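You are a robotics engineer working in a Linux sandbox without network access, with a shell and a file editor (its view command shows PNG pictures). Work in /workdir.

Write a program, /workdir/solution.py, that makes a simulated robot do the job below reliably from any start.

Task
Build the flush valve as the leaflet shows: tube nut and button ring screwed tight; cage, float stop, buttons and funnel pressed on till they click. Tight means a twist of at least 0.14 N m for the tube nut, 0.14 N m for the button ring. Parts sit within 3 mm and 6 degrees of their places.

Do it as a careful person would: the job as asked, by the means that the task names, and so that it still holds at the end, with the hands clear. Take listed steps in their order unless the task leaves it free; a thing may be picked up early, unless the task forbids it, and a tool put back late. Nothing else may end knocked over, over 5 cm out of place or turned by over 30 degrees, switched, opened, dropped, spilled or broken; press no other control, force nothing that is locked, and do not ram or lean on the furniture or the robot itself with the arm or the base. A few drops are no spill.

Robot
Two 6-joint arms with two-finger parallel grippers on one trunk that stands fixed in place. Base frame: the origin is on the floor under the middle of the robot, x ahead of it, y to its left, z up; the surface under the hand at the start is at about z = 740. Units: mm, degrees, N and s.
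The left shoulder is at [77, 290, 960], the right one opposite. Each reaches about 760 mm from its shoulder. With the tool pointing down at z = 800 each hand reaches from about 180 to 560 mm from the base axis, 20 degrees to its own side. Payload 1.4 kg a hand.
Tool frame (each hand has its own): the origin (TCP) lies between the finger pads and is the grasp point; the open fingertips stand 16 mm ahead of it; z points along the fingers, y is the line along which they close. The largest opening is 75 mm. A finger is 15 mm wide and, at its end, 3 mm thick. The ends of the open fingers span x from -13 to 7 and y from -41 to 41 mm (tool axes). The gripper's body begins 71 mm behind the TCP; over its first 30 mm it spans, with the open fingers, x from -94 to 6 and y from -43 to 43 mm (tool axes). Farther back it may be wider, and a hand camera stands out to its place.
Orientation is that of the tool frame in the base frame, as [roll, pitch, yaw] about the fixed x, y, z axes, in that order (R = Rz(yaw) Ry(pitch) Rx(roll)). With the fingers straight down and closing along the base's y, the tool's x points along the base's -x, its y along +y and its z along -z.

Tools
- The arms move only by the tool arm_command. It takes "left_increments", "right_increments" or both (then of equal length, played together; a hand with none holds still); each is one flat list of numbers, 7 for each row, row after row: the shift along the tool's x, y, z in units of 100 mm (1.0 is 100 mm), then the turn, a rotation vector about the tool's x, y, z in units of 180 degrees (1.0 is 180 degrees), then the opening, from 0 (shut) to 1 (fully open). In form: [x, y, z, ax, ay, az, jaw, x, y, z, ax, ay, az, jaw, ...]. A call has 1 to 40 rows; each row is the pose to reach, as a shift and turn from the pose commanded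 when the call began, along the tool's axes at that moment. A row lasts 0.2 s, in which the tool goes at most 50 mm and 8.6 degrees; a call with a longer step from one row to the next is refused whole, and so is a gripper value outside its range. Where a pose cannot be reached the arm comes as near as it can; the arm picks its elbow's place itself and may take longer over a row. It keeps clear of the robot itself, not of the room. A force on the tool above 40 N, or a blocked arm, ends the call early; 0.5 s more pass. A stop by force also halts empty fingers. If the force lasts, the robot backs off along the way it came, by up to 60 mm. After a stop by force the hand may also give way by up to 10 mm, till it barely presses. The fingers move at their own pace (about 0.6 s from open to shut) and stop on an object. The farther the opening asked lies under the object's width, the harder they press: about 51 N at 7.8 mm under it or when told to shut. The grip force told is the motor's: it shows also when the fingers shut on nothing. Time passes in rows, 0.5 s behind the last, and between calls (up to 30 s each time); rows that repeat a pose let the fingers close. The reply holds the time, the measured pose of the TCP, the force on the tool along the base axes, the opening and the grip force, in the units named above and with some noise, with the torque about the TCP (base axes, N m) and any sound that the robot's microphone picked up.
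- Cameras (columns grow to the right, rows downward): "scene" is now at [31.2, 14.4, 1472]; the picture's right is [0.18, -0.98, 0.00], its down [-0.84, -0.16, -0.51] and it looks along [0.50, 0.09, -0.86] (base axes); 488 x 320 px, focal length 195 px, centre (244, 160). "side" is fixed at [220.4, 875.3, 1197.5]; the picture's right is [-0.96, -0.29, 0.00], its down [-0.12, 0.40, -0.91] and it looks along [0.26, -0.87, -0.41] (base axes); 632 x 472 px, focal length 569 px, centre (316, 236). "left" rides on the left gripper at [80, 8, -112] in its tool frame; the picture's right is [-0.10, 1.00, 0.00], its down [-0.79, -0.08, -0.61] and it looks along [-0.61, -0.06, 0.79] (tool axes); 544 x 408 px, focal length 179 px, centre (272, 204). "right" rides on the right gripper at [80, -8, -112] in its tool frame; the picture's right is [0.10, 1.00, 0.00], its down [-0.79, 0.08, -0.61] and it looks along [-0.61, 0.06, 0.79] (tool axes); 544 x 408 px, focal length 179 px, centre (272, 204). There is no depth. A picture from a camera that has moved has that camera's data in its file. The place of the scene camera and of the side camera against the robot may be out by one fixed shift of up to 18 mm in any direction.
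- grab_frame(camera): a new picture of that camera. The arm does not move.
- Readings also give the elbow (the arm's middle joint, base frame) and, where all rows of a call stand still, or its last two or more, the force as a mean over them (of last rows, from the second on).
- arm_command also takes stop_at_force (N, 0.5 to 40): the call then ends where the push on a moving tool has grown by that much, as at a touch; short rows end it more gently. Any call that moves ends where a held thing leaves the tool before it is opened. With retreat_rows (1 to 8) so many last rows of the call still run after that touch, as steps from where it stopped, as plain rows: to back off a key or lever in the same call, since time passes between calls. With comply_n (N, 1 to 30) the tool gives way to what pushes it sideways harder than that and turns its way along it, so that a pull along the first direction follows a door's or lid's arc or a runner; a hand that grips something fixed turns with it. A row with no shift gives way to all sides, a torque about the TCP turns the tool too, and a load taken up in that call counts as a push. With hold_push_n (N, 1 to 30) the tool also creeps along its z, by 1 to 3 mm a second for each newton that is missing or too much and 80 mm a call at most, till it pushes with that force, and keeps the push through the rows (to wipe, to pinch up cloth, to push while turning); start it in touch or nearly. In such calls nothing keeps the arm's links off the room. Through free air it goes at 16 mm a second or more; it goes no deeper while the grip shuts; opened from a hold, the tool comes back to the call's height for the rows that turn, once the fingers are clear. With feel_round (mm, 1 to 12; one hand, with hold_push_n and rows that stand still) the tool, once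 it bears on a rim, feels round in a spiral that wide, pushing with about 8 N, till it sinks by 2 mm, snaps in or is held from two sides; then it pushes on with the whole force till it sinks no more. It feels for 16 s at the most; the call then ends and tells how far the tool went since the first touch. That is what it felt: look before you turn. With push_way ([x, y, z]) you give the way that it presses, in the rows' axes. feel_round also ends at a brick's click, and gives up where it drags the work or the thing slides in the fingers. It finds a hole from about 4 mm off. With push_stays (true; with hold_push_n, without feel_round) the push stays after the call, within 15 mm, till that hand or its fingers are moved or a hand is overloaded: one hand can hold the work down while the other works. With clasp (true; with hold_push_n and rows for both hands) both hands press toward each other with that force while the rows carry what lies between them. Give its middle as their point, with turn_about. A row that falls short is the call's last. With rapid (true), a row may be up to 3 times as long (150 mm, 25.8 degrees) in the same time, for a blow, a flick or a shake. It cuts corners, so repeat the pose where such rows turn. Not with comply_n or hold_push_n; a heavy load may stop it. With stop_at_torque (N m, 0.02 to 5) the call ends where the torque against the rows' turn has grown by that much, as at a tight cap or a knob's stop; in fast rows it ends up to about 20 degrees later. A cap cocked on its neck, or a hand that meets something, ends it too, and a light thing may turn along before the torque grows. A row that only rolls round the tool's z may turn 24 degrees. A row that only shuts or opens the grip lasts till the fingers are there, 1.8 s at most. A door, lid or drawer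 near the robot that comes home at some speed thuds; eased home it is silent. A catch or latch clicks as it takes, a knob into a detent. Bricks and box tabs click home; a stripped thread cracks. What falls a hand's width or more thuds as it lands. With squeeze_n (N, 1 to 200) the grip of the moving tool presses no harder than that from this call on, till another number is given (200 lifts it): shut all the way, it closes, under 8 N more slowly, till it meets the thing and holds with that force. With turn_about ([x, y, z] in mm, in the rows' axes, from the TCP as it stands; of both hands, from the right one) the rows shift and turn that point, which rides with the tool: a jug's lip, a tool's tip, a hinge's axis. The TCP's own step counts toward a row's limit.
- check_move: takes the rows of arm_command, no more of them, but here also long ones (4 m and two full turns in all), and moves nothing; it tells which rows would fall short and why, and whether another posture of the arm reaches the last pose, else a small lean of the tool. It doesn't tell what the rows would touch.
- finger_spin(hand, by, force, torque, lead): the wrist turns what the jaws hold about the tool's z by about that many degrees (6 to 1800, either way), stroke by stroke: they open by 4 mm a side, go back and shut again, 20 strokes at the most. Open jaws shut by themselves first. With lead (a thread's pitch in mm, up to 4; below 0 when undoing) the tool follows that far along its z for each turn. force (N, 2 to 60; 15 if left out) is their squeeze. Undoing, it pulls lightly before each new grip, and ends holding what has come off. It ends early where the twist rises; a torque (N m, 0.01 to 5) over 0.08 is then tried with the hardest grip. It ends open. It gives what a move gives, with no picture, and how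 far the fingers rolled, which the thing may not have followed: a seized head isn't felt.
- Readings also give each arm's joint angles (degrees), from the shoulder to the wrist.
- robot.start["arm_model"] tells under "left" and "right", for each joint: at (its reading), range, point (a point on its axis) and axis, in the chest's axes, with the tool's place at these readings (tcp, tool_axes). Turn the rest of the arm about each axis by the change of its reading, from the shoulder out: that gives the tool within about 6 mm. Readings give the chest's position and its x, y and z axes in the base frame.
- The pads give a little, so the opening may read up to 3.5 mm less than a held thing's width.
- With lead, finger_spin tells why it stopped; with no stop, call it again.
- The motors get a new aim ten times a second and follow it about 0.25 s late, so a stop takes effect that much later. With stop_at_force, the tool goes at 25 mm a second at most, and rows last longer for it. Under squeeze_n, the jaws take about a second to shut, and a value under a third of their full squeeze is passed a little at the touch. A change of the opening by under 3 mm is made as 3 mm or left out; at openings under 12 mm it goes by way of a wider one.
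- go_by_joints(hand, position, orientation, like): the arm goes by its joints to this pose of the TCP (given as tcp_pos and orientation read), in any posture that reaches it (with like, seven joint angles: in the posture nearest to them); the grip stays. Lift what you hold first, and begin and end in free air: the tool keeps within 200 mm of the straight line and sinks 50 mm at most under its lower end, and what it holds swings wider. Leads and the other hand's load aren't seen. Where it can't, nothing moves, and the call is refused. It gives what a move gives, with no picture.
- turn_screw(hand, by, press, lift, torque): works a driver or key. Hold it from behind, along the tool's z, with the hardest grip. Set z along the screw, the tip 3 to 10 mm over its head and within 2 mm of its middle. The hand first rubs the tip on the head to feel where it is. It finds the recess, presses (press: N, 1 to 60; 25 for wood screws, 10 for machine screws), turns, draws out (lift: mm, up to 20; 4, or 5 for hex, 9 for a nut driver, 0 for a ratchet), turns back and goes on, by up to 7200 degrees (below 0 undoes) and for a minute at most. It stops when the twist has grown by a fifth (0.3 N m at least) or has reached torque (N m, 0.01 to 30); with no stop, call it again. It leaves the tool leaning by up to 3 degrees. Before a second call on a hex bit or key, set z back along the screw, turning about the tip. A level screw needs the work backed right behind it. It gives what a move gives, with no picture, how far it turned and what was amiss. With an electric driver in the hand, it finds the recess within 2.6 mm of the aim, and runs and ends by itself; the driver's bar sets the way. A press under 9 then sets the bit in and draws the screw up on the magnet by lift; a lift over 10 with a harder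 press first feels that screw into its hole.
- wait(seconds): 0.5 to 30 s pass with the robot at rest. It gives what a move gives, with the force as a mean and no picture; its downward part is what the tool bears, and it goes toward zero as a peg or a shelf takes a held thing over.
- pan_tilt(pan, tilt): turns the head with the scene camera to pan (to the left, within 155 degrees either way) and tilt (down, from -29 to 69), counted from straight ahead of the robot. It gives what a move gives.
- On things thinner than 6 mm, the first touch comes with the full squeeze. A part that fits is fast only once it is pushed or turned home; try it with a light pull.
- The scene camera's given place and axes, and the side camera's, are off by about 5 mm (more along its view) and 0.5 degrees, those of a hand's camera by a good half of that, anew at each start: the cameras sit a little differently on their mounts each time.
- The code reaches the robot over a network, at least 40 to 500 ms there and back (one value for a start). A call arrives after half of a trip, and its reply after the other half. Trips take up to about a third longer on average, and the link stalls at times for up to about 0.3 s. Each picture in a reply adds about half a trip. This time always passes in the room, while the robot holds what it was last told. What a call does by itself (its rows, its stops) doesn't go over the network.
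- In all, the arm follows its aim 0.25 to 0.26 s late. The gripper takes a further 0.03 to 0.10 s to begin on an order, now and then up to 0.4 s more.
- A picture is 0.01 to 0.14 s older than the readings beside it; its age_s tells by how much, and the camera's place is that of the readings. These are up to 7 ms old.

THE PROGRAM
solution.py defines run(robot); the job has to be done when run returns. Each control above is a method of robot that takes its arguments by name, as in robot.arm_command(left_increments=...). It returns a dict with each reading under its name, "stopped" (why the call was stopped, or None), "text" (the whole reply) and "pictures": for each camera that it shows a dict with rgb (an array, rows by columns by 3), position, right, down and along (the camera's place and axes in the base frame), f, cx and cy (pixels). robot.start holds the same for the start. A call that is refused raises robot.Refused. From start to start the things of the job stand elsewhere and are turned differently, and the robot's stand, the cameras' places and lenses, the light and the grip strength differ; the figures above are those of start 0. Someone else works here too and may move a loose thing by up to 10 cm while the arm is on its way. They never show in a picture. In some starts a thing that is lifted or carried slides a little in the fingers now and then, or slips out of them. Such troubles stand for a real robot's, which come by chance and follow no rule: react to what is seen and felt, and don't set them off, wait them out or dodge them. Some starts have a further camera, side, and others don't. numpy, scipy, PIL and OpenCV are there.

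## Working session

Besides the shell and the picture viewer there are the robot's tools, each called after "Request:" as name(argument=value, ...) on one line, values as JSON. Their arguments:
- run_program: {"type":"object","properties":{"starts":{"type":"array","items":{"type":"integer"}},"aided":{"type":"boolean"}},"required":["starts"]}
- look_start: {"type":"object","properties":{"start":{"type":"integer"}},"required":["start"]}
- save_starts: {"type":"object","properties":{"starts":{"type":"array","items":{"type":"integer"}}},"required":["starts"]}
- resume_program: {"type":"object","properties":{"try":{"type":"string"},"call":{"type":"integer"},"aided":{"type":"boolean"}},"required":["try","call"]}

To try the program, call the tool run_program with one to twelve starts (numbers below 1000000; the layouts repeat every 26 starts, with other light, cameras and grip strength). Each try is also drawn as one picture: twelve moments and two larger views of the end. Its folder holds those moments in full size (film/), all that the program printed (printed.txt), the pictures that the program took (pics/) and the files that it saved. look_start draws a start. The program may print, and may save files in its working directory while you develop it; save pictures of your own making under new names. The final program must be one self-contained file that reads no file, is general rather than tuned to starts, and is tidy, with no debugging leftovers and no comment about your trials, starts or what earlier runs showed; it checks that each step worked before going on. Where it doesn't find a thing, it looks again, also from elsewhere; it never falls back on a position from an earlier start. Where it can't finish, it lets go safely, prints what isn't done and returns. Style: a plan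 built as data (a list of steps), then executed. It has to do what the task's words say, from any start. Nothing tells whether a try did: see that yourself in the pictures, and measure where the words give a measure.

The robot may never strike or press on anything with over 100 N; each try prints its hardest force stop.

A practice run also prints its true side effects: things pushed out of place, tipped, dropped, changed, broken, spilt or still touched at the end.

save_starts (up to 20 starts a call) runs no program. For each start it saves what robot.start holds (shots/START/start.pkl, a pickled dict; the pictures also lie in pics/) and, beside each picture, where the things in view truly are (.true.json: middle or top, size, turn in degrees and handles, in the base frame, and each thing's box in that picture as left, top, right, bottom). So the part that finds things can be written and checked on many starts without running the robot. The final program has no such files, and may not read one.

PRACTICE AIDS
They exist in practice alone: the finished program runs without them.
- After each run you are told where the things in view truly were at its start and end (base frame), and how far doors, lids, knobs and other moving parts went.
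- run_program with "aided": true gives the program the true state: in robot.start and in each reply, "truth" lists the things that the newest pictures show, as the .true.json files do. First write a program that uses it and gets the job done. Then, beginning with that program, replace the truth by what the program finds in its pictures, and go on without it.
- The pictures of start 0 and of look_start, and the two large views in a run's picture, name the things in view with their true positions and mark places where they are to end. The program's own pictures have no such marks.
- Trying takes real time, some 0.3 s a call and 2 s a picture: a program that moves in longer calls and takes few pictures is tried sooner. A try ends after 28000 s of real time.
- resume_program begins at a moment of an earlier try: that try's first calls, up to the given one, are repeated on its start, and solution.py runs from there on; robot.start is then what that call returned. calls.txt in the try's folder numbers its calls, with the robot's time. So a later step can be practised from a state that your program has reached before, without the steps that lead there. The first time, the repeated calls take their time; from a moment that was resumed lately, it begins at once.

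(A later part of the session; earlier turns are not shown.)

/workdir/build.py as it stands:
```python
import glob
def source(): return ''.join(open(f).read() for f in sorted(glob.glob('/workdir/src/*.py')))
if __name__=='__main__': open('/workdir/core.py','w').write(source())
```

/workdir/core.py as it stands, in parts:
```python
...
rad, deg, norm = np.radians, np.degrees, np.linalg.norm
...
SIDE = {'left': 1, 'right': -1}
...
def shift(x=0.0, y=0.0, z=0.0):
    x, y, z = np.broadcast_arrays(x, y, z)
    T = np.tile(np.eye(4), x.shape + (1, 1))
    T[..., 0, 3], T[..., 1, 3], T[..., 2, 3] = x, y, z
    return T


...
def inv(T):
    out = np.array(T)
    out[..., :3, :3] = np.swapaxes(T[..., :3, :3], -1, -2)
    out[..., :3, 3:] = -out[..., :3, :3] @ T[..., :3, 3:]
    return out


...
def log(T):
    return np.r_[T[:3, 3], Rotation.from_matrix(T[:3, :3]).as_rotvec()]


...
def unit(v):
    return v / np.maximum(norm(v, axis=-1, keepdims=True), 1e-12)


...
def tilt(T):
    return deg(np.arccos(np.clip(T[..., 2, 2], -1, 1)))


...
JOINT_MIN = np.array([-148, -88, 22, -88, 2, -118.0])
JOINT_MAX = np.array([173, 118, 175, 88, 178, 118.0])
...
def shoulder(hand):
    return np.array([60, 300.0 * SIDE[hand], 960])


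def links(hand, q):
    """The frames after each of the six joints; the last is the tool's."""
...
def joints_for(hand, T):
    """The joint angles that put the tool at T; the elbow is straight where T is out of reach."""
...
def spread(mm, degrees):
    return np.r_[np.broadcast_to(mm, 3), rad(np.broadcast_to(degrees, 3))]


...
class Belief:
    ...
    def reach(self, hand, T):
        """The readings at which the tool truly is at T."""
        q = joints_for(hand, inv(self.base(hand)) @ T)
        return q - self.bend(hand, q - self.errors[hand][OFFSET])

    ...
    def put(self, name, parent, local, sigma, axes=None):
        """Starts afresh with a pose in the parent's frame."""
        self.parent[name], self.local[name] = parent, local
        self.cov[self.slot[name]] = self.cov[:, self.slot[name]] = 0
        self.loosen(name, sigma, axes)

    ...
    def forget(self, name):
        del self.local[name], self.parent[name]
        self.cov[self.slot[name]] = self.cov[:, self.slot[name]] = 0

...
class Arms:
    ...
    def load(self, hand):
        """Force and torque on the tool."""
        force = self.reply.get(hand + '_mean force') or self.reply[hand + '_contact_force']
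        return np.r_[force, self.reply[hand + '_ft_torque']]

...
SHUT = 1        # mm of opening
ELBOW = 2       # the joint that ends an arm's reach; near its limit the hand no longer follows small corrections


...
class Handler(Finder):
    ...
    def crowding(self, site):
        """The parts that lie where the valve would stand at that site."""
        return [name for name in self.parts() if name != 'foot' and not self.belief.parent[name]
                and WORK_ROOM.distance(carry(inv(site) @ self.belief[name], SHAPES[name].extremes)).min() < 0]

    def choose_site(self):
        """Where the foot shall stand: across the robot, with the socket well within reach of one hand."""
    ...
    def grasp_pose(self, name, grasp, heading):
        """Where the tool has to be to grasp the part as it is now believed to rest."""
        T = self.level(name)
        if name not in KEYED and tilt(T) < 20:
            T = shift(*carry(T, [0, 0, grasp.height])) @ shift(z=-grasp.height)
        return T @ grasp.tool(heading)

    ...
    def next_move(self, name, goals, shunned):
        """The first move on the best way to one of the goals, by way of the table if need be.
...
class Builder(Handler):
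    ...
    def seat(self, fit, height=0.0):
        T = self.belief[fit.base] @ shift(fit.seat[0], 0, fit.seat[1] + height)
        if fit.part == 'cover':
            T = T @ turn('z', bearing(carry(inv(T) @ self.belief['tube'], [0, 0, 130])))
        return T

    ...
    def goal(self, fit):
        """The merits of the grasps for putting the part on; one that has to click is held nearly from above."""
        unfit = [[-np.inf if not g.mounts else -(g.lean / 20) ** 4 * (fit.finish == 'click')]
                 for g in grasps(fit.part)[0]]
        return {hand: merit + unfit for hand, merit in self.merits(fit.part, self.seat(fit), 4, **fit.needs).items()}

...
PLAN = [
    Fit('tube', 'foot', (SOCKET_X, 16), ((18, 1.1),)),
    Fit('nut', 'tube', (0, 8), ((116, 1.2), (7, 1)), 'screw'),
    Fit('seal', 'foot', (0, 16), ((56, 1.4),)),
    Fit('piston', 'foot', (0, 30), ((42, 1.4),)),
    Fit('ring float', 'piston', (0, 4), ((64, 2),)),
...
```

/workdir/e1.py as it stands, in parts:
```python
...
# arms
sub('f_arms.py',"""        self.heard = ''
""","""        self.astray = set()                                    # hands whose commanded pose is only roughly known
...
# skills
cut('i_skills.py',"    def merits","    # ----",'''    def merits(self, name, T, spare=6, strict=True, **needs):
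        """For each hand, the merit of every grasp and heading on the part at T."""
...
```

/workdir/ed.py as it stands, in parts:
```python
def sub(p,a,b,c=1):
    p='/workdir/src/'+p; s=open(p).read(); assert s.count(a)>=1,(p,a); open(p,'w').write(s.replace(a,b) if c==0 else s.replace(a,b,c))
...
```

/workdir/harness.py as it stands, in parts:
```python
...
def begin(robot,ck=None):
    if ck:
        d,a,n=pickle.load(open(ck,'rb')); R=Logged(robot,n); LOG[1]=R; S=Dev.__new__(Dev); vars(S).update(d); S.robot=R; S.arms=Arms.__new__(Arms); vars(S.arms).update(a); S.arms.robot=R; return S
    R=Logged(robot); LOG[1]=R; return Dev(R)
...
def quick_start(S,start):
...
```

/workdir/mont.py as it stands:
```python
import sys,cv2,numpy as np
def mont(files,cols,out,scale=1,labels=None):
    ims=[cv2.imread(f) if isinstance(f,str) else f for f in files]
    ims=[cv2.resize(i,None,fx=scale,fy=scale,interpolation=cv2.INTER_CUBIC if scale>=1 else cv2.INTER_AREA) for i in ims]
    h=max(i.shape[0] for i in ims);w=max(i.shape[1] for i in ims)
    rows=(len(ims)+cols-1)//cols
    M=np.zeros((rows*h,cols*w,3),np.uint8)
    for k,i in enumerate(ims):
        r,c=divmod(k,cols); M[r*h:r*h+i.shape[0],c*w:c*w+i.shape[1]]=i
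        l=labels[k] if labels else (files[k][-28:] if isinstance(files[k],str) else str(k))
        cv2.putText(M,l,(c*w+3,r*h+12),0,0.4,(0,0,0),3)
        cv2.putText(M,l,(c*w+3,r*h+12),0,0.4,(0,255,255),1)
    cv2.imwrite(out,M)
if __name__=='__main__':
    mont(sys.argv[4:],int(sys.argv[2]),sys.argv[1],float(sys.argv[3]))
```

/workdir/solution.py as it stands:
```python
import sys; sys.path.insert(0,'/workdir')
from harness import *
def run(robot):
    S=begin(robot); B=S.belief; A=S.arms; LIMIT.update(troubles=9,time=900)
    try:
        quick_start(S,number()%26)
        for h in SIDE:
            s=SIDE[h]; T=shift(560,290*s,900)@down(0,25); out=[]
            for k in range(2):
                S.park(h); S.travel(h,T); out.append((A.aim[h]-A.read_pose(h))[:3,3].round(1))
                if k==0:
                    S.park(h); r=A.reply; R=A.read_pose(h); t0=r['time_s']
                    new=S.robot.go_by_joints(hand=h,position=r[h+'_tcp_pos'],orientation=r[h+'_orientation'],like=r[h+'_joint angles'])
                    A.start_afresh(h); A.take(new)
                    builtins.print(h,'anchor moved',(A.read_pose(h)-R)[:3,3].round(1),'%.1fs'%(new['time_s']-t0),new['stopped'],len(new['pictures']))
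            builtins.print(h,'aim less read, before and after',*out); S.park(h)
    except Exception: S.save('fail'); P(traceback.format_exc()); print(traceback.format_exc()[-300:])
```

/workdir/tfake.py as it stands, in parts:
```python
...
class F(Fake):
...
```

```bash
cd /workdir && cp sol_v3.py solution.py && grep -n "JOINT_MIN" core.py | head -4 && sed -n '/^def joints_for/,/^def joint_margin/p' core.py && python3 - <<'E'
from dv import *
st=pickle.load(open('shots/16/start.pkl','rb')); print([j['range'] for j in st['arm_model']['right']['joints']] if 'joints' in st['arm_model']['right'] else st['arm_model']['right'])
h='right'; q0=np.array([.4,82.4,22.7,42.4,121.7,41.8]); T=links(h,q0)[-1]
out=unit(np.r_[T[:2,3]-shoulder(h)[:2],0]); print('tool',T[:3,3],'tilt',tilt(T))
for mm in (0,2,4,6,8,10,15):
    G=shift(*mm*out)@T; q=joints_for(h,G)
    old=links(h,np.clip(q,JOINT_MIN-3,JOINT_MAX+.5))[-1]
    new=links(h,q+max(JOINT_MIN[2]-q[2],0)*np.array([0,-.5,1,-.5,0,0]))[-1]
    print(mm,'mm further: q',q.round(1),'clipped misses by',(old-G)[:3,3].round(1),'| drawn back',(new-G)[:3,3].round(1),'%.1f deg'%deg(norm(log(inv(G)@new)[3:])))
E
```

```text
113:JOINT_MIN = np.array([-148, -88, 22, -88, 2, -118.0])
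161:    return np.minimum(q - JOINT_MIN, JOINT_MAX - q).min(-1)
1074:        for T in links(hand, np.clip(joints, JOINT_MIN - 3, JOINT_MAX + 0.5))[-1]:
1286:                steps = steps.clip(JOINT_MIN + 3, JOINT_MAX - 3)
def joints_for(hand, T):
    """The joint angles that put the tool at T; the elbow is straight where T is out of reach."""
    s = SIDE[hand]
    wrist = T[..., :3, 3] - T[..., :3, :3] @ WRIST_TO_TOOL - shoulder(hand)
    swing = bearing(wrist)
    M = turn('z', -swing) @ T @ turn('y', 180)
    pitch = np.arctan2(M[..., 0, 2], M[..., 2, 2])
    r = np.hypot(wrist[..., 0], wrist[..., 1]) - 20 + 74 * np.sin(pitch)
    z = wrist[..., 2] + 74 * np.cos(pitch)
    d = np.hypot(r, z)
    rise = np.arccos(np.clip((UPPER_ARM ** 2 + d * d - FOREARM ** 2) / (2 * UPPER_ARM * d), -1, 1))
    fold = np.arccos(np.clip((UPPER_ARM ** 2 + FOREARM ** 2 - d * d) / (2 * UPPER_ARM * FOREARM), -1, 1))
    q2, q3 = deg(np.arctan2(r, z) - rise), 180 - deg(fold) + FOREARM_BEND
    return np.stack([-s * swing, q2, q3, wrap(deg(pitch) + 180 - q2 - q3),
                     90 - s * deg(np.arcsin(np.clip(M[..., 1, 2], -1, 1))),
                     s * deg(np.arctan2(M[..., 1, 0], M[..., 1, 1]))], -1)


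def joint_margin(q):
{'at': [-38.11, 4.91, 0.0, 90.74, 84.2, 90.91, -38.09], 'range': [[-148.0, 173.0], [-88.0, 118.0], [0.0, 0.0], [2.0, 175.0], [-88.0, 88.0], [2.0, 178.0], [-118.0, 118.0]], 'point': [[60.0, -300.0, -40.9], [75.8, -312.3, 0.0], [75.8, -312.3, 0.0], [93.5, -326.3, 263.0], [290.0, -480.4, 298.6], [321.2, -504.9, 224.8], [289.9, -481.0, 189.3]], 'axis': [[0.0, 0.0, 1.0], [0.6171, 0.7869, 0.0], [0.0, 0.0, 0.0], [0.6171, 0.7869, 0.0], [0.6171, 0.7869, 0.0], [-0.7869, 0.6171, -0.0028], [-0.0076, -0.0142, -0.9999]], 'slides': [False, False, False, False, False, False, False], 'tcp': [244.9, -482.8, 58.7], 'tool_axes': [[-1.0, 0.0004, 0.0076], [0.0003, 0.9999, -0.0142], [-0.0076, -0.0142, -0.9999]]}
tool [ 690.67 -358.03  776.66] tilt 135.8539555702948
0 mm further: q [  0.4  82.4  22.7  42.4 121.7  41.8] clipped misses by [0. 0. 0.] | drawn back [0. 0. 0.] 0.0 deg
2 mm further: q [  0.4  86.8  13.8  46.9 121.7  41.8] clipped misses by [-20.   -0.1 -31. ] | drawn back [-1.8 -0.   0.7] 0.0 deg
4 mm further: q [  0.4  86.8  13.8  46.9 121.7  41.8] clipped misses by [-21.9  -0.1 -31.1] | drawn back [-3.8 -0.   0.6] 0.0 deg
6 mm further: q [  0.3  86.8  13.8  46.9 121.7  41.7] clipped misses by [-23.9  -0.1 -31.2] | drawn back [-5.7 -0.   0.5] 0.0 deg
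8 mm further: q [  0.3  86.8  13.8  46.9 121.7  41.7] clipped misses by [-25.9  -0.1 -31.3] | drawn back [-7.7 -0.   0.4] 0.0 deg
10 mm further: q [  0.3  86.8  13.8  46.9 121.6  41.7] clipped misses by [-27.9  -0.1 -31.4] | drawn back [-9.7 -0.1  0.3] 0.0 deg
15 mm further: q [  0.3  86.9  13.8  46.8 121.6  41.7] clipped misses by [-32.8  -0.1 -31.7] | drawn back [-14.6  -0.1   0. ] 0.0 deg
```

```bash
cd /workdir && sed -n 108,120p core.py && python3 - <<'E'
from ed import *
sub('i_skills.py', """ELBOW = 2       # the joint that ends an arm's reach; near its limit the hand no longer follows small corrections
""", "")
sub('a_geo.py', """def joint_margin(q):
""", """def within_range(q):
    \"\"\"The nearest commands that an arm can take; one that would stretch too far draws its hand straight back.\"\"\"
    excess = (JOINT_MIN[ELBOW] - q[..., ELBOW, None]).clip(0)
    return (q + excess * [0, -0.5, 1, -0.5, 0, 0]).clip(JOINT_MIN - 3, JOINT_MAX + 0.5)


def joint_margin(q):
""")
sub('a_geo.py', "JOINT_MIN = np.array(", "ELBOW = 2       # the joint that ends an arm's reach\nJOINT_MIN = np.array(")
sub('f_arms.py', "links(hand, np.clip(joints, JOINT_MIN - 3, JOINT_MAX + 0.5))[-1]", "links(hand, within_range(np.array(joints)))[-1]")
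E
python3 -c "import dv"; sed -e '$d' tfake.py > t66.py && cat >> t66.py <<'E'
S=begin(F(st)); quick_start(S,st); B=S.belief
S.site=S.choose_site(); old=B['foot']; far=lambda n: min(norm(B[n][:2,3]-shoulder(h)[:2]) for h in SIDE)
crowd=S.crowding(S.site); B.put('foot',None,S.site,spread(.5,.5))
for n in crowd: B.forget(n)
jm=core.joint_margin
def jm2(q):
    return np.minimum(jm(q),(q[...,2]-22)/2)
for f in PLAN:
    n=f.part
    if n in B and far(n)>520:
        o=[]
        for m in (jm,jm2):
            core.joint_margin=m
            try:
                h,g,hd,U,last=S.next_move(n,[(None,S.goal(f))],[]); o.append('%s h%g l%g q3 %.0f %s'%(h[0],g.height,g.lean,B.reach(h,S.grasp_pose(n,g,hd))[2],'direct' if last else 'staged'))
            except Trouble as t: o.append('NONE')
        print(st,n,'%.0f'%far(n),' | '.join(o),file=sys.__stdout__)
    B.put(n,f.base,shift(f.seat[0],0,f.seat[1]),spread(.2,.2))
E
seq 0 25 | xargs -P2 -I{} sh -c 'python3 t66.py {} 2>&1 | tail -8' | sort -n
```

```text
    return np.array([A @ exp(x * f) for f in fractions])


# ---------------------------------------------------------------- arms

JOINT_MIN = np.array([-148, -88, 22, -88, 2, -118.0])
JOINT_MAX = np.array([173, 118, 175, 88, 178, 118.0])
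UPPER_ARM, FOREARM, FOREARM_BEND = 264.0, np.hypot(245, 60), deg(np.arctan2(60, 245))
WRIST_TO_TOOL = np.array([44, 0, 166.3])


def shoulder(hand):
    return np.array([60, 300.0 * SIDE[hand], 960])
0 cover 585 r h18.5 l35 q3 42 staged | r h18.5 l35 q3 42 staged
0 funnel 673 r h25 l50 q3 48 staged | r h25 l50 q3 48 staged
0 large button 591 l h13 l30 q3 52 direct | l h13 l30 q3 52 direct
0 ring float 579 r h19 l35 q3 58 direct | r h19 l35 q3 69 direct
1 piston 532 l h50 l-5 q3 45 direct | l h50 l25 q3 70 direct
2 nut 527 r h9.5 l-30 q3 54 direct | r h9.5 l-30 q3 54 direct
2 ring float 578 r h19 l25 q3 45 staged | r h19 l30 q3 59 staged
3 cage 545 l h45 l-45 q3 77 staged | l h82 l-45 q3 80 staged
3 float stop 661 l h9 l45 q3 47 staged | l h9 l45 q3 47 staged
3 large button 616 r h13 l35 q3 51 staged | r h13 l35 q3 51 staged
3 nut 645 r h9.5 l40 q3 40 staged | r h9.5 l45 q3 54 staged
3 tube 613 r h108 l40 q3 56 direct | r h108 l45 q3 67 direct
4 side float 560 l h17 l-20 q3 51 direct | l h17 l-20 q3 51 direct
5 cage 584 l h45 l-45 q3 49 staged | l h45 l-45 q3 49 staged
5 cover 643 r h18.5 l40 q3 46 direct | r h18.5 l40 q3 46 direct
5 large button 580 r h13 l25 q3 45 direct | r h13 l25 q3 45 direct
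5 tube 695 r h108 l60 q3 52 direct | r h108 l60 q3 52 direct
6 cage 564 l h45 l125 q3 44 staged | l h45 l130 q3 56 staged
6 funnel 544 l h25 l20 q3 53 direct | l h25 l20 q3 53 direct
6 piston 566 l h50 l25 q3 52 direct | l h50 l25 q3 52 direct
7 tube 550 r h108 l25 q3 54 direct | r h108 l30 q3 66 direct
8 cage 547 l h45 l120 q3 49 staged | l h45 l120 q3 49 staged
8 small button 533 r h12.5 l-40 q3 90 direct | r h12.5 l-40 q3 90 direct
9 large button 547 r h13 l20 q3 53 direct | r h13 l20 q3 53 direct
9 piston 559 l h50 l25 q3 54 direct | l h50 l30 q3 67 direct
9 seal 639 l h10 l40 q3 48 staged | l h10 l40 q3 48 staged
9 small button 574 r h12.5 l125 q3 46 staged | r h12.5 l125 q3 46 staged
10 cover 575 r h18.5 l25 q3 47 direct | r h18.5 l30 q3 60 direct
10 float stop 532 l h9 l-5 q3 46 direct | l h9 l-10 q3 50 direct
10 nut 619 l h9.5 l35 q3 47 staged | l h9.5 l35 q3 47 staged
10 ring float 550 l h19 l20 q3 43 direct | l h19 l20 q3 43 direct
10 tube 613 r h108 l40 q3 56 direct | r h108 l40 q3 56 direct
11 funnel 543 r h25 l20 q3 54 direct | r h25 l20 q3 54 direct
12 large button 544 l h13 l20 q3 55 direct | l h13 l20 q3 55 direct
12 tube 540 l h108 l25 q3 59 direct | l h108 l25 q3 59 direct
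13 button ring 577 l h9.5 l25 q3 47 direct | l h9.5 l30 q3 61 direct
13 cover 531 r h18.5 l5 q3 38 direct | r h18.5 l0 q3 45 direct
13 large button 570 l h13 l25 q3 53 direct | l h13 l25 q3 53 direct
13 ring float 556 l h19 l20 q3 45 direct | l h19 l20 q3 45 direct
13 seal 543 l h10 l-15 q3 40 direct | l h10 l-15 q3 40 direct
13 side float 527 l h17 l0 q3 45 direct | l h17 l-5 q3 49 direct
13 tube 632 r h108 l45 q3 57 direct | r h108 l45 q3 57 direct
14 cage 657 l h82 l-45 q3 85 staged | l h82 l-45 q3 85 staged
14 float stop 664 l h9 l45 q3 45 staged | l h9 l45 q3 45 staged
14 funnel 651 r h25 l45 q3 51 staged | r h25 l45 q3 51 staged
14 large button 608 l h13 l30 q3 39 direct | l h13 l35 q3 55 staged
14 side float 660 l h17 l45 q3 44 direct | l h17 l50 q3 57 direct
16 cover 633 r h18.5 l40 q3 43 direct | r h18.5 l40 q3 43 direct
16 piston 574 l h50 l25 q3 45 direct | l h50 l30 q3 60 direct
16 tube 578 r h108 l30 q3 50 direct | r h108 l35 q3 63 direct
17 cage 596 r h82 l-45 q3 88 staged | r h82 l-45 q3 88 staged
17 large button 644 r h13 l40 q3 45 staged | r h13 l40 q3 45 staged
17 piston 589 r h50 l30 q3 49 direct | r h50 l35 q3 62 direct
17 tube 537 r h108 l25 q3 61 direct | r h108 l30 q3 72 direct
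18 funnel 660 r h25 l45 q3 44 staged | r h25 l45 q3 44 staged
18 large button 577 r h13 l25 q3 47 direct | r h13 l25 q3 47 direct
18 nut 557 r h9.5 l-30 q3 45 direct | r h9.5 l-30 q3 45 direct
18 piston 585 l h50 l30 q3 53 direct | l h50 l30 q3 53 direct
18 seal 590 l h10 l25 q3 36 direct | l h10 l30 q3 50 staged
20 cage 602 l h82 l-45 q3 59 staged | l h45 l-45 q3 59 staged
20 side float 660 l h17 l45 q3 45 staged | l h17 l45 q3 45 staged
20 tube 558 r h108 l30 q3 61 direct | r h108 l35 q3 73 direct
21 tube 577 r h108 l30 q3 51 direct | r h108 l35 q3 64 direct
22 cage 655 l h45 l-110 q3 42 staged | l h45 l-110 q3 42 staged
22 funnel 627 l h25 l40 q3 55 staged | l h25 l40 q3 55 staged
22 nut 539 l h9.5 l-30 q3 62 direct | l h9.5 l-30 q3 62 direct
22 piston 568 l h50 l25 q3 50 direct | l h50 l30 q3 63 direct
22 ring float 525 l h19 l15 q3 52 direct | l h19 l15 q3 52 direct
22 side float 525 l h17 l-5 q3 45 direct | l h17 l-5 q3 50 direct
22 tube 542 r h108 l25 q3 59 direct | l h108 l30 q3 64 direct
23 cage 564 l h45 l-45 q3 92 staged | l h45 l-45 q3 92 staged
23 float stop 572 r h9 l-20 q3 36 direct | r h9 l25 q3 52 direct
23 piston 637 l h50 l40 q3 46 direct | l h50 l40 q3 46 direct
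23 ring float 528 l h19 l35 q3 63 direct | l h19 l35 q3 88 direct
23 seal 671 r h10 l45 q3 37 staged | r h10 l50 q3 52 staged
24 tube 533 r h108 l25 q3 62 direct | r h108 l-20 q3 54 direct
25 large button 520 r h13 l15 q3 56 direct | r h13 l15 q3 56 direct
25 tube 524 r h108 l20 q3 56 direct | r h108 l25 q3 68 direct
```

```bash
cd /workdir; python3 -c "import dv"; awk 'length>120' core.py | wc -l; python3 -m py_compile core.py && echo ok; wc -l core.py sol_v3.py; diff sol_v3.py core.py; ls; free -g
```

```text
0
ok
  2730 core.py
  2713 sol_v3.py
  5443 total
112a113
> ELBOW = 2       # the joint that ends an arm's reach
159a161,166
> def within_range(q):
>     """The nearest commands that an arm can take; one that would stretch too far draws its hand straight back."""
>     excess = (JOINT_MIN[ELBOW] - q[..., ELBOW, None]).clip(0)
>     return (q + excess * [0, -0.5, 1, -0.5, 0, 0]).clip(JOINT_MIN - 3, JOINT_MAX + 0.5)
> 
> 
1074c1081
<         for T in links(hand, np.clip(joints, JOINT_MIN - 3, JOINT_MAX + 0.5))[-1]:
---
>         for T in links(hand, within_range(np.array(joints)))[-1]:
1887c1894
< CARRYING_GRIP, HARDEST_GRIP = 35, 200       # N
---
> SLACK, CARRYING_GRIP, HARDEST_GRIP = 0.35, 35, 200      # N
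2004c2011
<         if self.arms.squeeze(hand) < 0.35:
---
>         if self.arms.squeeze(hand) < SLACK:
2041a2049,2050
>         if self.whim < 1 and self.belief.reach(hand, target)[ELBOW] < JOINT_MIN[ELBOW] + 5:
>             raise Trouble('the %s is too far off for that grasp' % name)
2046a2056,2061
>     def unwedge(self, hand):
>         """Opens fingers that should be empty, but are pressed apart by something that has got caught between them."""
>         arms = self.arms
>         if hand not in self.held and arms.squeeze(hand) > SLACK and arms.opening(hand) > 5:
>             arms.grip(hand, arms.opening(hand) + 10)
> 
2640a2656,2657
>         for hand in SIDE:
>             self.unwedge(hand)
__pycache__
b_new.txt
b_old.txt
bench.py
build.py
bv.py
core.py
dv.py
e1.py
ed.py
exp_all.py
exp_drop.py
exp_far.py
exp_full.py
exp_grip.py
exp_probe.py
exp_resume.py
exp_screw.py
exp_seal.py
exp_small.py
exp_survey.py
exp_wedge.py
fake.py
fit.pkl
fit.py
fit2.py
fk.sh
harness.py
kin_test.py
lg.sh
lg2.sh
log.txt
mont.py
ov.py
pics
plans_v2.txt
plans_v3.txt
pm.py
probe.pkl
rp.py
rp2.py
runs
same.py
shots
sol_v1.py
sol_v2.py
sol_v3.py
solution.py
src
src_bak10
src_bak11
src_bak12
src_bak13
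src_bak14
src_bak8
src_bak9
src_v2
src_v3
start0
t1.py
t10.py
t11.py
t12.py
t13.py
t14.py
t15.py
t16.py
t17.py
t18.py
t19.py
t2.py
t20.py
t21.py
t22.py
t23.py
t24.py
t25.py
t26.py
t27.py
t28.py
t29.py
t3.py
t30.py
t31.py
t32.py
t33.py
t34.py
t35.py
t36.py
t37.py
t38.py
t39.py
t4.py
t40.py
t41.py
t42.py
t43.py
t44.py
t45.py
t46.py
t47.py
t48.py
t49.py
t5.py
t50.py
t51.py
t52.py
t53.out
t53.py
t54.py
t55.py
t56.sh
t57.py
t58.py
t59.py
t6.py
t60.py
t61.py
t62.py
t63.py
t64.py
t65.py
t66.py
t7.py
t8.py
t9.py
tab.py
tfake.py
tr.py
v
v1.py
v2.py
xerr.py
xerr2.py
xfing.py
xfit.py
xlib.py
xmod.py
xvis.py
               total        used        free      shared  buff/cache   available
Mem:               3           0           3           0           0           3
Swap:              0           0           0
```

```bash
cd /workdir; cat fk.sh; (time ./fk.sh 16 2) 2>&1 | tail -50; grep -n -A14 "start 16\|^16" plans_v3.txt | head -40
```

```text
#!/bin/bash
# fake runs over layouts
python3 -c "import dv"
printf '%s\n' "$@" | xargs -P2 -I{} sh -c 'python3 tfake.py {} >/dev/null 2>&1'
for s in "$@"; do echo "== $s $(grep -E '< choose_site' /tmp/fk/x_start$s/log.txt | cut -c22-38) $(grep -E '< next_move|> mount|> move|Error|Trouble:|NoWay:|< watch \(\)|STROKE' /tmp/fk/x_start$s/log.txt | sed -E 's/^ *[0-9.]+ //; s/> (mount|move) ([a-z]+ ?[a-z]*).*/|\2/; s/< next_move \((.)[a-z]+,G\(h[0-9.]+ l([-0-9]+)\),[-0-9.]+,(.).*/\1\2\3/; s/N$//; s/np.float64//g; s/< watch.*/NW/' | tr '\n' ' ')"; done
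== 16 T(325,45,740;yaw  |seal  r0T |foot  r35T |tube r30 |nut r-30 STROKE left G(h9.5 l-30) ((90.0), (-15.0)) |seal l-15 |piston l25 |ring float l10 |cage l55T l5 |side float l0 |float stop l5 |cover r40 |button ring r10 STROKE left G(h9.5 l5) ((15.0), (-135.0)) |small button r105T l-40 |large button r10 |funnel r15 
== 2 T(325,-45,740;yaw |small button l-90T |foot  l15T |tube r20 |nut r-30 STROKE right G(h9.5 l-25) ((30.0), (-90.0)) |seal r-15 |piston l0 |ring float r-30 |cage l55T r10 |side float l-15 |float stop l10 |cover r10 |button ring r5 STROKE right G(h9.5 l5) ((135.0), (-15.0)) |small button l-85T l-40 |large button r10 |funnel r10 

real	1m4.865s
user	1m49.113s
sys	0m0.295s
```

```bash
cd /workdir; cp core.py sol_v4.py; cp core.py solution.py; rm -rf src_v4; cp -r src src_v4; md5sum solution.py sol_v4.py; df -h . | tail -1
```

```text
bd032d445fb890aa711f2a8de4c660e7  solution.py
bd032d445fb890aa711f2a8de4c660e7  sol_v4.py
/dev/vda        252G   22G   61G  26% /
```

Request:
run_program(starts=[198,170,178,179,161,154,155])

```text
start 198: the program ran to its end; ended at 1500 s after 1134 calls; force stops 0; side effects: none; picture: runs/052_start198/film.png
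truly, at the start (base frame, mm): valve foot middle [566.0, -59.0, 790.0], turned -91.0 degrees; valve seal middle [313.0, -8.0, 747.0], turned 174.0 degrees; valve piston middle [601.0, 108.0, 774.0], turned 168.0 degrees; ring float middle [472.0, 128.0, 755.0], turned 70.0 degrees; overflow tube middle [635.0, -242.0, 807.0], turned -76.0 degrees; side float middle [394.0, 307.0, 754.0], turned -145.0 degrees; valve cover middle [695.0, -396.0, 755.0], turned -77.0 degrees; tube nut middle [429.0, -210.0, 747.0], turned 8.0 degrees; valve cage middle [504.0, 239.0, 768.0], turned 173.0 degrees; float stop middle [405.0, 407.0, 748.0], turned -131.0 degrees; button ring middle [436.0, -465.0, 747.0], turned 136.0 degrees; large flush button middle [389.0, -344.0, 749.0], turned 149.0 degrees; small flush button middle [475.0, -356.0, 747.0], turned -177.0 degrees; overflow funnel middle [463.0, -289.0, 753.0], turned 127.0 degrees
truly, at the end (base frame, mm): valve foot middle [334.0, 53.0, 790.0], turned 81.0 degrees; valve seal middle [332.0, 44.0, 763.0], turned 119.0 degrees; valve piston middle [332.0, 44.0, 804.0], turned 79.0 degrees; ring float middle [333.0, 44.0, 789.0], turned -14.0 degrees; overflow tube middle [343.0, 107.0, 823.0], turned -78.0 degrees; side float middle [325.0, -5.0, 804.0], turned 79.0 degrees; valve cover middle [337.0, 70.0, 864.0], turned 82.0 degrees; tube nut middle [342.0, 107.0, 772.0], turned 56.0 degrees; valve cage middle [332.0, 44.0, 806.0], turned 28.0 degrees; float stop middle [325.0, -5.0, 837.0], turned 93.0 degrees; button ring middle [333.0, 44.0, 870.0], turned 141.0 degrees; large flush button middle [332.0, 34.0, 880.0], turned 143.0 degrees; small flush button middle [335.0, 56.0, 880.0], turned -37.0 degrees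; overflow funnel middle [342.0, 107.0, 891.0], turned 124.0 degrees
The nut is tight at 0.43 N m.
The cage has clicked.
The float stop has clicked.
The button ring is tight at 0.35 N m.
The small button has clicked.
The large button has clicked.
The funnel has clicked.
The valve is built.

start 170: the program ran to its end; ended at 2595 s after 1772 calls; force stops 1, the hardest at 40 N; side effects: none; picture: runs/052_start170/film.png
truly, at the start (base frame, mm): valve foot middle [517.0, 126.0, 790.0], turned 83.0 degrees; valve seal middle [488.0, 259.0, 747.0], turned 100.0 degrees; valve piston middle [569.0, 263.0, 774.0], turned 168.0 degrees; ring float middle [456.0, 400.0, 755.0], turned -151.0 degrees; overflow tube middle [552.0, -198.0, 807.0], turned -117.0 degrees; side float middle [699.0, 133.0, 754.0], turned -78.0 degrees; valve cover middle [573.0, -319.0, 755.0], turned 100.0 degrees; tube nut middle [452.0, -83.0, 747.0], turned 47.0 degrees; valve cage middle [668.0, 282.0, 768.0], turned -104.0 degrees; float stop middle [685.0, 77.0, 748.0], turned -128.0 degrees; button ring middle [465.0, -184.0, 747.0], turned -123.0 degrees; large flush button middle [618.0, 59.0, 749.0], turned 125.0 degrees; small flush button middle [451.0, -248.0, 747.0], turned -162.0 degrees; overflow funnel middle [709.0, -250.0, 753.0], turned -51.0 degrees
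truly, at the end (base frame, mm): valve foot middle [441.0, 120.0, 790.0], turned 84.0 degrees; valve seal middle [440.0, 111.0, 763.0], turned -74.0 degrees; valve piston middle [441.0, 111.0, 804.0], turned 115.0 degrees; ring float middle [441.0, 111.0, 789.0], turned 58.0 degrees; overflow tube middle [447.0, 174.0, 823.0], turned -96.0 degrees; side float middle [434.0, 61.0, 804.0], turned 149.0 degrees; valve cover middle [443.0, 136.0, 864.0], turned 85.0 degrees; tube nut middle [447.0, 174.0, 772.0], turned -74.0 degrees; valve cage middle [440.0, 111.0, 806.0], turned -69.0 degrees; float stop middle [434.0, 61.0, 837.0], turned 139.0 degrees; button ring middle [440.0, 110.0, 870.0], turned -155.0 degrees; large flush button middle [439.0, 100.0, 880.0], turned 93.0 degrees; small flush button middle [441.0, 122.0, 880.0], turned 174.0 degrees; overflow funnel middle [447.0, 174.0, 891.0], turned -54.0 degrees
Trouble: the nut sticks on its way down
The nut is tight at 0.40 N m.
Trouble: the piston is not where it was
The cage has clicked.
The float stop has clicked.
The button ring is tight at 0.38 N m.
Trouble: the small button has not clicked
The small button has clicked.
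The large button has clicked.
Trouble: the funnel is not where it was
The funnel has clicked.
The valve is built.

start 178: the program ran to its end; ended at 1737 s after 1248 calls; force stops 0; side effects: none; picture: runs/052_start178/film.png
truly, at the start (base frame, mm): valve foot middle [401.0, 263.0, 790.0], turned -68.0 degrees; valve seal middle [547.0, 265.0, 747.0], turned 16.0 degrees; valve piston middle [627.0, 259.0, 774.0], turned -148.0 degrees; ring float middle [576.0, 396.0, 755.0], turned 17.0 degrees; overflow tube middle [518.0, -11.0, 807.0], turned -69.0 degrees; side float middle [559.0, 464.0, 754.0], turned -34.0 degrees; valve cover middle [517.0, -334.0, 755.0], turned -76.0 degrees; tube nut middle [550.0, 76.0, 747.0], turned -71.0 degrees; valve cage middle [734.0, 363.0, 768.0], turned 157.0 degrees; float stop middle [406.0, 403.0, 748.0], turned -173.0 degrees; button ring middle [439.0, -138.0, 747.0], turned 153.0 degrees; large flush button middle [446.0, 58.0, 749.0], turned 40.0 degrees; small flush button middle [504.0, -187.0, 747.0], turned -176.0 degrees; overflow funnel middle [666.0, 140.0, 753.0], turned -106.0 degrees
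truly, at the end (base frame, mm): valve foot middle [363.0, 120.0, 790.0], turned 85.0 degrees; valve seal middle [362.0, 112.0, 763.0], turned 119.0 degrees; valve piston middle [362.0, 112.0, 804.0], turned -137.0 degrees; ring float middle [363.0, 112.0, 789.0], turned -82.0 degrees; overflow tube middle [368.0, 175.0, 823.0], turned -117.0 degrees; side float middle [357.0, 62.0, 804.0], turned -57.0 degrees; valve cover middle [365.0, 138.0, 864.0], turned 86.0 degrees; tube nut middle [368.0, 175.0, 772.0], turned -78.0 degrees; valve cage middle [362.0, 111.0, 806.0], turned 54.0 degrees; float stop middle [357.0, 61.0, 837.0], turned 19.0 degrees; button ring middle [363.0, 111.0, 870.0], turned -127.0 degrees; large flush button middle [362.0, 101.0, 880.0], turned 37.0 degrees; small flush button middle [364.0, 123.0, 880.0], turned -134.0 degrees; overflow funnel middle [368.0, 175.0, 891.0], turned -116.0 degrees
The nut is tight at 0.47 N m.
The cage has clicked.
The float stop has clicked.
The button ring is tight at 0.40 N m.
The small button has clicked.
The large button has clicked.
The funnel has clicked.
The valve is built.

start 179: the program ran to its end; ended at 1452 s after 1127 calls; force stops 0; side effects: none; picture: runs/052_start179/film.png
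truly, at the start (base frame, mm): valve foot middle [563.0, -182.0, 790.0], turned 37.0 degrees; valve seal middle [663.0, -6.0, 747.0], turned 120.0 degrees; valve piston middle [695.0, 256.0, 774.0], turned 103.0 degrees; ring float middle [579.0, 203.0, 755.0], turned -107.0 degrees; overflow tube middle [446.0, -295.0, 807.0], turned -150.0 degrees; side float middle [500.0, -43.0, 754.0], turned 62.0 degrees; valve cover middle [454.0, -136.0, 755.0], turned -148.0 degrees; tube nut middle [419.0, 38.0, 747.0], turned -114.0 degrees; valve cage middle [527.0, 60.0, 768.0], turned -158.0 degrees; float stop middle [572.0, -46.0, 748.0], turned 84.0 degrees; button ring middle [293.0, -206.0, 747.0], turned -37.0 degrees; large flush button middle [494.0, -282.0, 749.0], turned -132.0 degrees; small flush button middle [338.0, -11.0, 747.0], turned 130.0 degrees; overflow funnel middle [321.0, -334.0, 753.0], turned -40.0 degrees
truly, at the end (base frame, mm): valve foot middle [321.0, -100.0, 790.0], turned -101.0 degrees; valve seal middle [322.0, -91.0, 763.0], turned -148.0 degrees; valve piston middle [322.0, -91.0, 804.0], turned -8.0 degrees; ring float middle [321.0, -91.0, 789.0], turned 116.0 degrees; overflow tube middle [311.0, -154.0, 823.0], turned -69.0 degrees; side float middle [332.0, -42.0, 804.0], turned 19.0 degrees; valve cover middle [317.0, -116.0, 864.0], turned -99.0 degrees; tube nut middle [310.0, -154.0, 772.0], turned 6.0 degrees; valve cage middle [322.0, -91.0, 806.0], turned -41.0 degrees; float stop middle [331.0, -42.0, 837.0], turned -77.0 degrees; button ring middle [322.0, -90.0, 870.0], turned -36.0 degrees; large flush button middle [323.0, -81.0, 880.0], turned -27.0 degrees; small flush button middle [320.0, -102.0, 880.0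], turned -38.0 degrees; overflow funnel middle [310.0, -154.0, 891.0], turned -119.0 degrees
The nut is tight at 0.54 N m.
The cage has clicked.
The float stop has clicked.
The button ring is tight at 0.40 N m.
The small button has clicked.
The large button has clicked.
The funnel has clicked.
The valve is built.

start 161: the program ran to its end; ended at 1447 s after 1184 calls; force stops 0; side effects: none; picture: runs/052_start161/film.png
truly, at the start (base frame, mm): valve foot middle [539.0, 80.0, 790.0], turned 89.0 degrees; valve seal middle [393.0, 286.0, 747.0], turned 127.0 degrees; valve piston middle [550.0, 372.0, 774.0], turned 162.0 degrees; ring float middle [400.0, 378.0, 755.0], turned 42.0 degrees; overflow tube middle [691.0, -9.0, 807.0], turned -56.0 degrees; side float middle [437.0, 472.0, 754.0], turned 163.0 degrees; valve cover middle [675.0, -260.0, 755.0], turned -179.0 degrees; tube nut middle [552.0, -142.0, 747.0], turned 62.0 degrees; valve cage middle [635.0, 289.0, 768.0], turned -173.0 degrees; float stop middle [365.0, 108.0, 748.0], turned -26.0 degrees; button ring middle [432.0, 41.0, 747.0], turned -7.0 degrees; large flush button middle [619.0, -145.0, 749.0], turned 69.0 degrees; small flush button middle [510.0, -43.0, 747.0], turned 152.0 degrees; overflow funnel middle [547.0, -238.0, 753.0], turned 130.0 degrees
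truly, at the end (base frame, mm): valve foot middle [364.0, -121.0, 790.0], turned -100.0 degrees; valve seal middle [365.0, -112.0, 763.0], turned 21.0 degrees; valve piston middle [365.0, -112.0, 804.0], turned 65.0 degrees; ring float middle [365.0, -112.0, 789.0], turned -91.0 degrees; overflow tube middle [355.0, -175.0, 823.0], turned -32.0 degrees; side float middle [374.0, -63.0, 804.0], turned 91.0 degrees; valve cover middle [361.0, -138.0, 864.0], turned -98.0 degrees; tube nut middle [355.0, -175.0, 772.0], turned -152.0 degrees; valve cage middle [366.0, -112.0, 806.0], turned -66.0 degrees; float stop middle [374.0, -62.0, 837.0], turned 122.0 degrees; button ring middle [365.0, -112.0, 870.0], turned -77.0 degrees; large flush button middle [366.0, -102.0, 880.0], turned 150.0 degrees; small flush button middle [363.0, -124.0, 880.0], turned 49.0 degrees; overflow funnel middle [355.0, -175.0, 891.0], turned 113.0 degrees
The nut is tight at 0.47 N m.
The cage has clicked.
Trouble: the side float is not where it was
The float stop has clicked.
The button ring is tight at 0.35 N m.
The small button has clicked.
The large button has clicked.
The funnel has clicked.
The valve is built.

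start 154: the program ran to its end; ended at 1509 s after 1161 calls; force stops 0; side effects: none; picture: runs/052_start154/film.png
truly, at the start (base frame, mm): valve foot middle [460.0, 34.0, 790.0], turned 83.0 degrees; valve seal middle [354.0, -2.0, 747.0], turned 45.0 degrees; valve piston middle [257.0, 457.0, 774.0], turned -146.0 degrees; ring float middle [532.0, 188.0, 755.0], turned -92.0 degrees; overflow tube middle [544.0, -76.0, 807.0], turned -115.0 degrees; side float middle [472.0, 286.0, 754.0], turned 115.0 degrees; valve cover middle [494.0, -355.0, 755.0], turned -48.0 degrees; tube nut middle [345.0, 128.0, 747.0], turned -126.0 degrees; valve cage middle [377.0, 256.0, 768.0], turned -134.0 degrees; float stop middle [459.0, 378.0, 748.0], turned 166.0 degrees; button ring middle [333.0, -154.0, 747.0], turned 53.0 degrees; large flush button middle [443.0, 168.0, 749.0], turned -139.0 degrees; small flush button middle [362.0, -235.0, 747.0], turned 129.0 degrees; overflow funnel middle [431.0, -215.0, 753.0], turned -64.0 degrees
truly, at the end (base frame, mm): valve foot middle [329.0, -52.0, 790.0], turned -96.0 degrees; valve seal middle [330.0, -43.0, 763.0], turned 69.0 degrees; valve piston middle [330.0, -43.0, 804.0], turned 164.0 degrees; ring float middle [330.0, -43.0, 789.0], turned -98.0 degrees; overflow tube middle [323.0, -107.0, 823.0], turned -113.0 degrees; side float middle [335.0, 7.0, 804.0], turned 96.0 degrees; valve cover middle [327.0, -69.0, 864.0], turned -95.0 degrees; tube nut middle [323.0, -107.0, 772.0], turned -158.0 degrees; valve cage middle [330.0, -43.0, 806.0], turned -74.0 degrees; float stop middle [335.0, 7.0, 837.0], turned 34.0 degrees; button ring middle [330.0, -43.0, 870.0],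 turned 14.0 degrees; large flush button middle [330.0, -33.0, 880.0], turned -155.0 degrees; small flush button middle [328.0, -55.0, 880.0], turned 61.0 degrees; overflow funnel middle [323.0, -107.0, 891.0], turned -28.0 degrees
The nut is tight at 0.69 N m.
The cage has clicked.
The float stop has clicked.
The button ring is tight at 0.37 N m.
The small button has clicked.
The large button has clicked.
The funnel has clicked.
The valve is built.

start 155: the program ran to its end; ended at 1463 s after 1119 calls; force stops 0; side effects: none; picture: runs/052_start155/film.png
truly, at the start (base frame, mm): valve foot middle [599.0, -11.0, 790.0], turned 89.0 degrees; valve seal middle [434.0, 299.0, 747.0], turned -153.0 degrees; valve piston middle [389.0, 517.0, 774.0], turned -38.0 degrees; ring float middle [329.0, 19.0, 755.0], turned -179.0 degrees; overflow tube middle [568.0, -173.0, 807.0], turned -72.0 degrees; side float middle [545.0, 192.0, 754.0], turned -127.0 degrees; valve cover middle [436.0, 16.0, 755.0], turned 61.0 degrees; tube nut middle [333.0, 169.0, 747.0], turned 129.0 degrees; valve cage middle [559.0, 405.0, 768.0], turned -171.0 degrees; float stop middle [402.0, 149.0, 748.0], turned -5.0 degrees; button ring middle [303.0, -115.0, 747.0], turned 37.0 degrees; large flush button middle [580.0, -283.0, 749.0], turned -111.0 degrees; small flush button middle [452.0, -111.0, 747.0], turned -177.0 degrees; overflow funnel middle [351.0, -208.0, 753.0], turned -77.0 degrees
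truly, at the end (base frame, mm): valve foot middle [329.0, 47.0, 790.0], turned 81.0 degrees; valve seal middle [328.0, 38.0, 763.0], turned -53.0 degrees; valve piston middle [327.0, 39.0, 804.0], turned -145.0 degrees; ring float middle [328.0, 39.0, 789.0], turned 107.0 degrees; overflow tube middle [338.0, 102.0, 823.0], turned -121.0 degrees; side float middle [319.0, -11.0, 804.0], turned -138.0 degrees; valve cover middle [332.0, 64.0, 864.0], turned 82.0 degrees; tube nut middle [338.0, 102.0, 772.0], turned 85.0 degrees; valve cage middle [327.0, 39.0, 806.0], turned 133.0 degrees; float stop middle [319.0, -11.0, 837.0], turned -68.0 degrees; button ring middle [328.0, 38.0, 870.0], turned 103.0 degrees; large flush button middle [326.0, 28.0, 880.0], turned 6.0 degrees; small flush button middle [330.0, 50.0, 880.0], turned -35.0 degrees; overflow funnel middle [338.0, 102.0, 891.0], turned -65.0 degrees
The nut is tight at 0.42 N m.
The cage has clicked.
The float stop has clicked.
The button ring is tight at 0.37 N m.
The small button has clicked.
The large button has clicked.
The funnel has clicked.
The valve is built.
```

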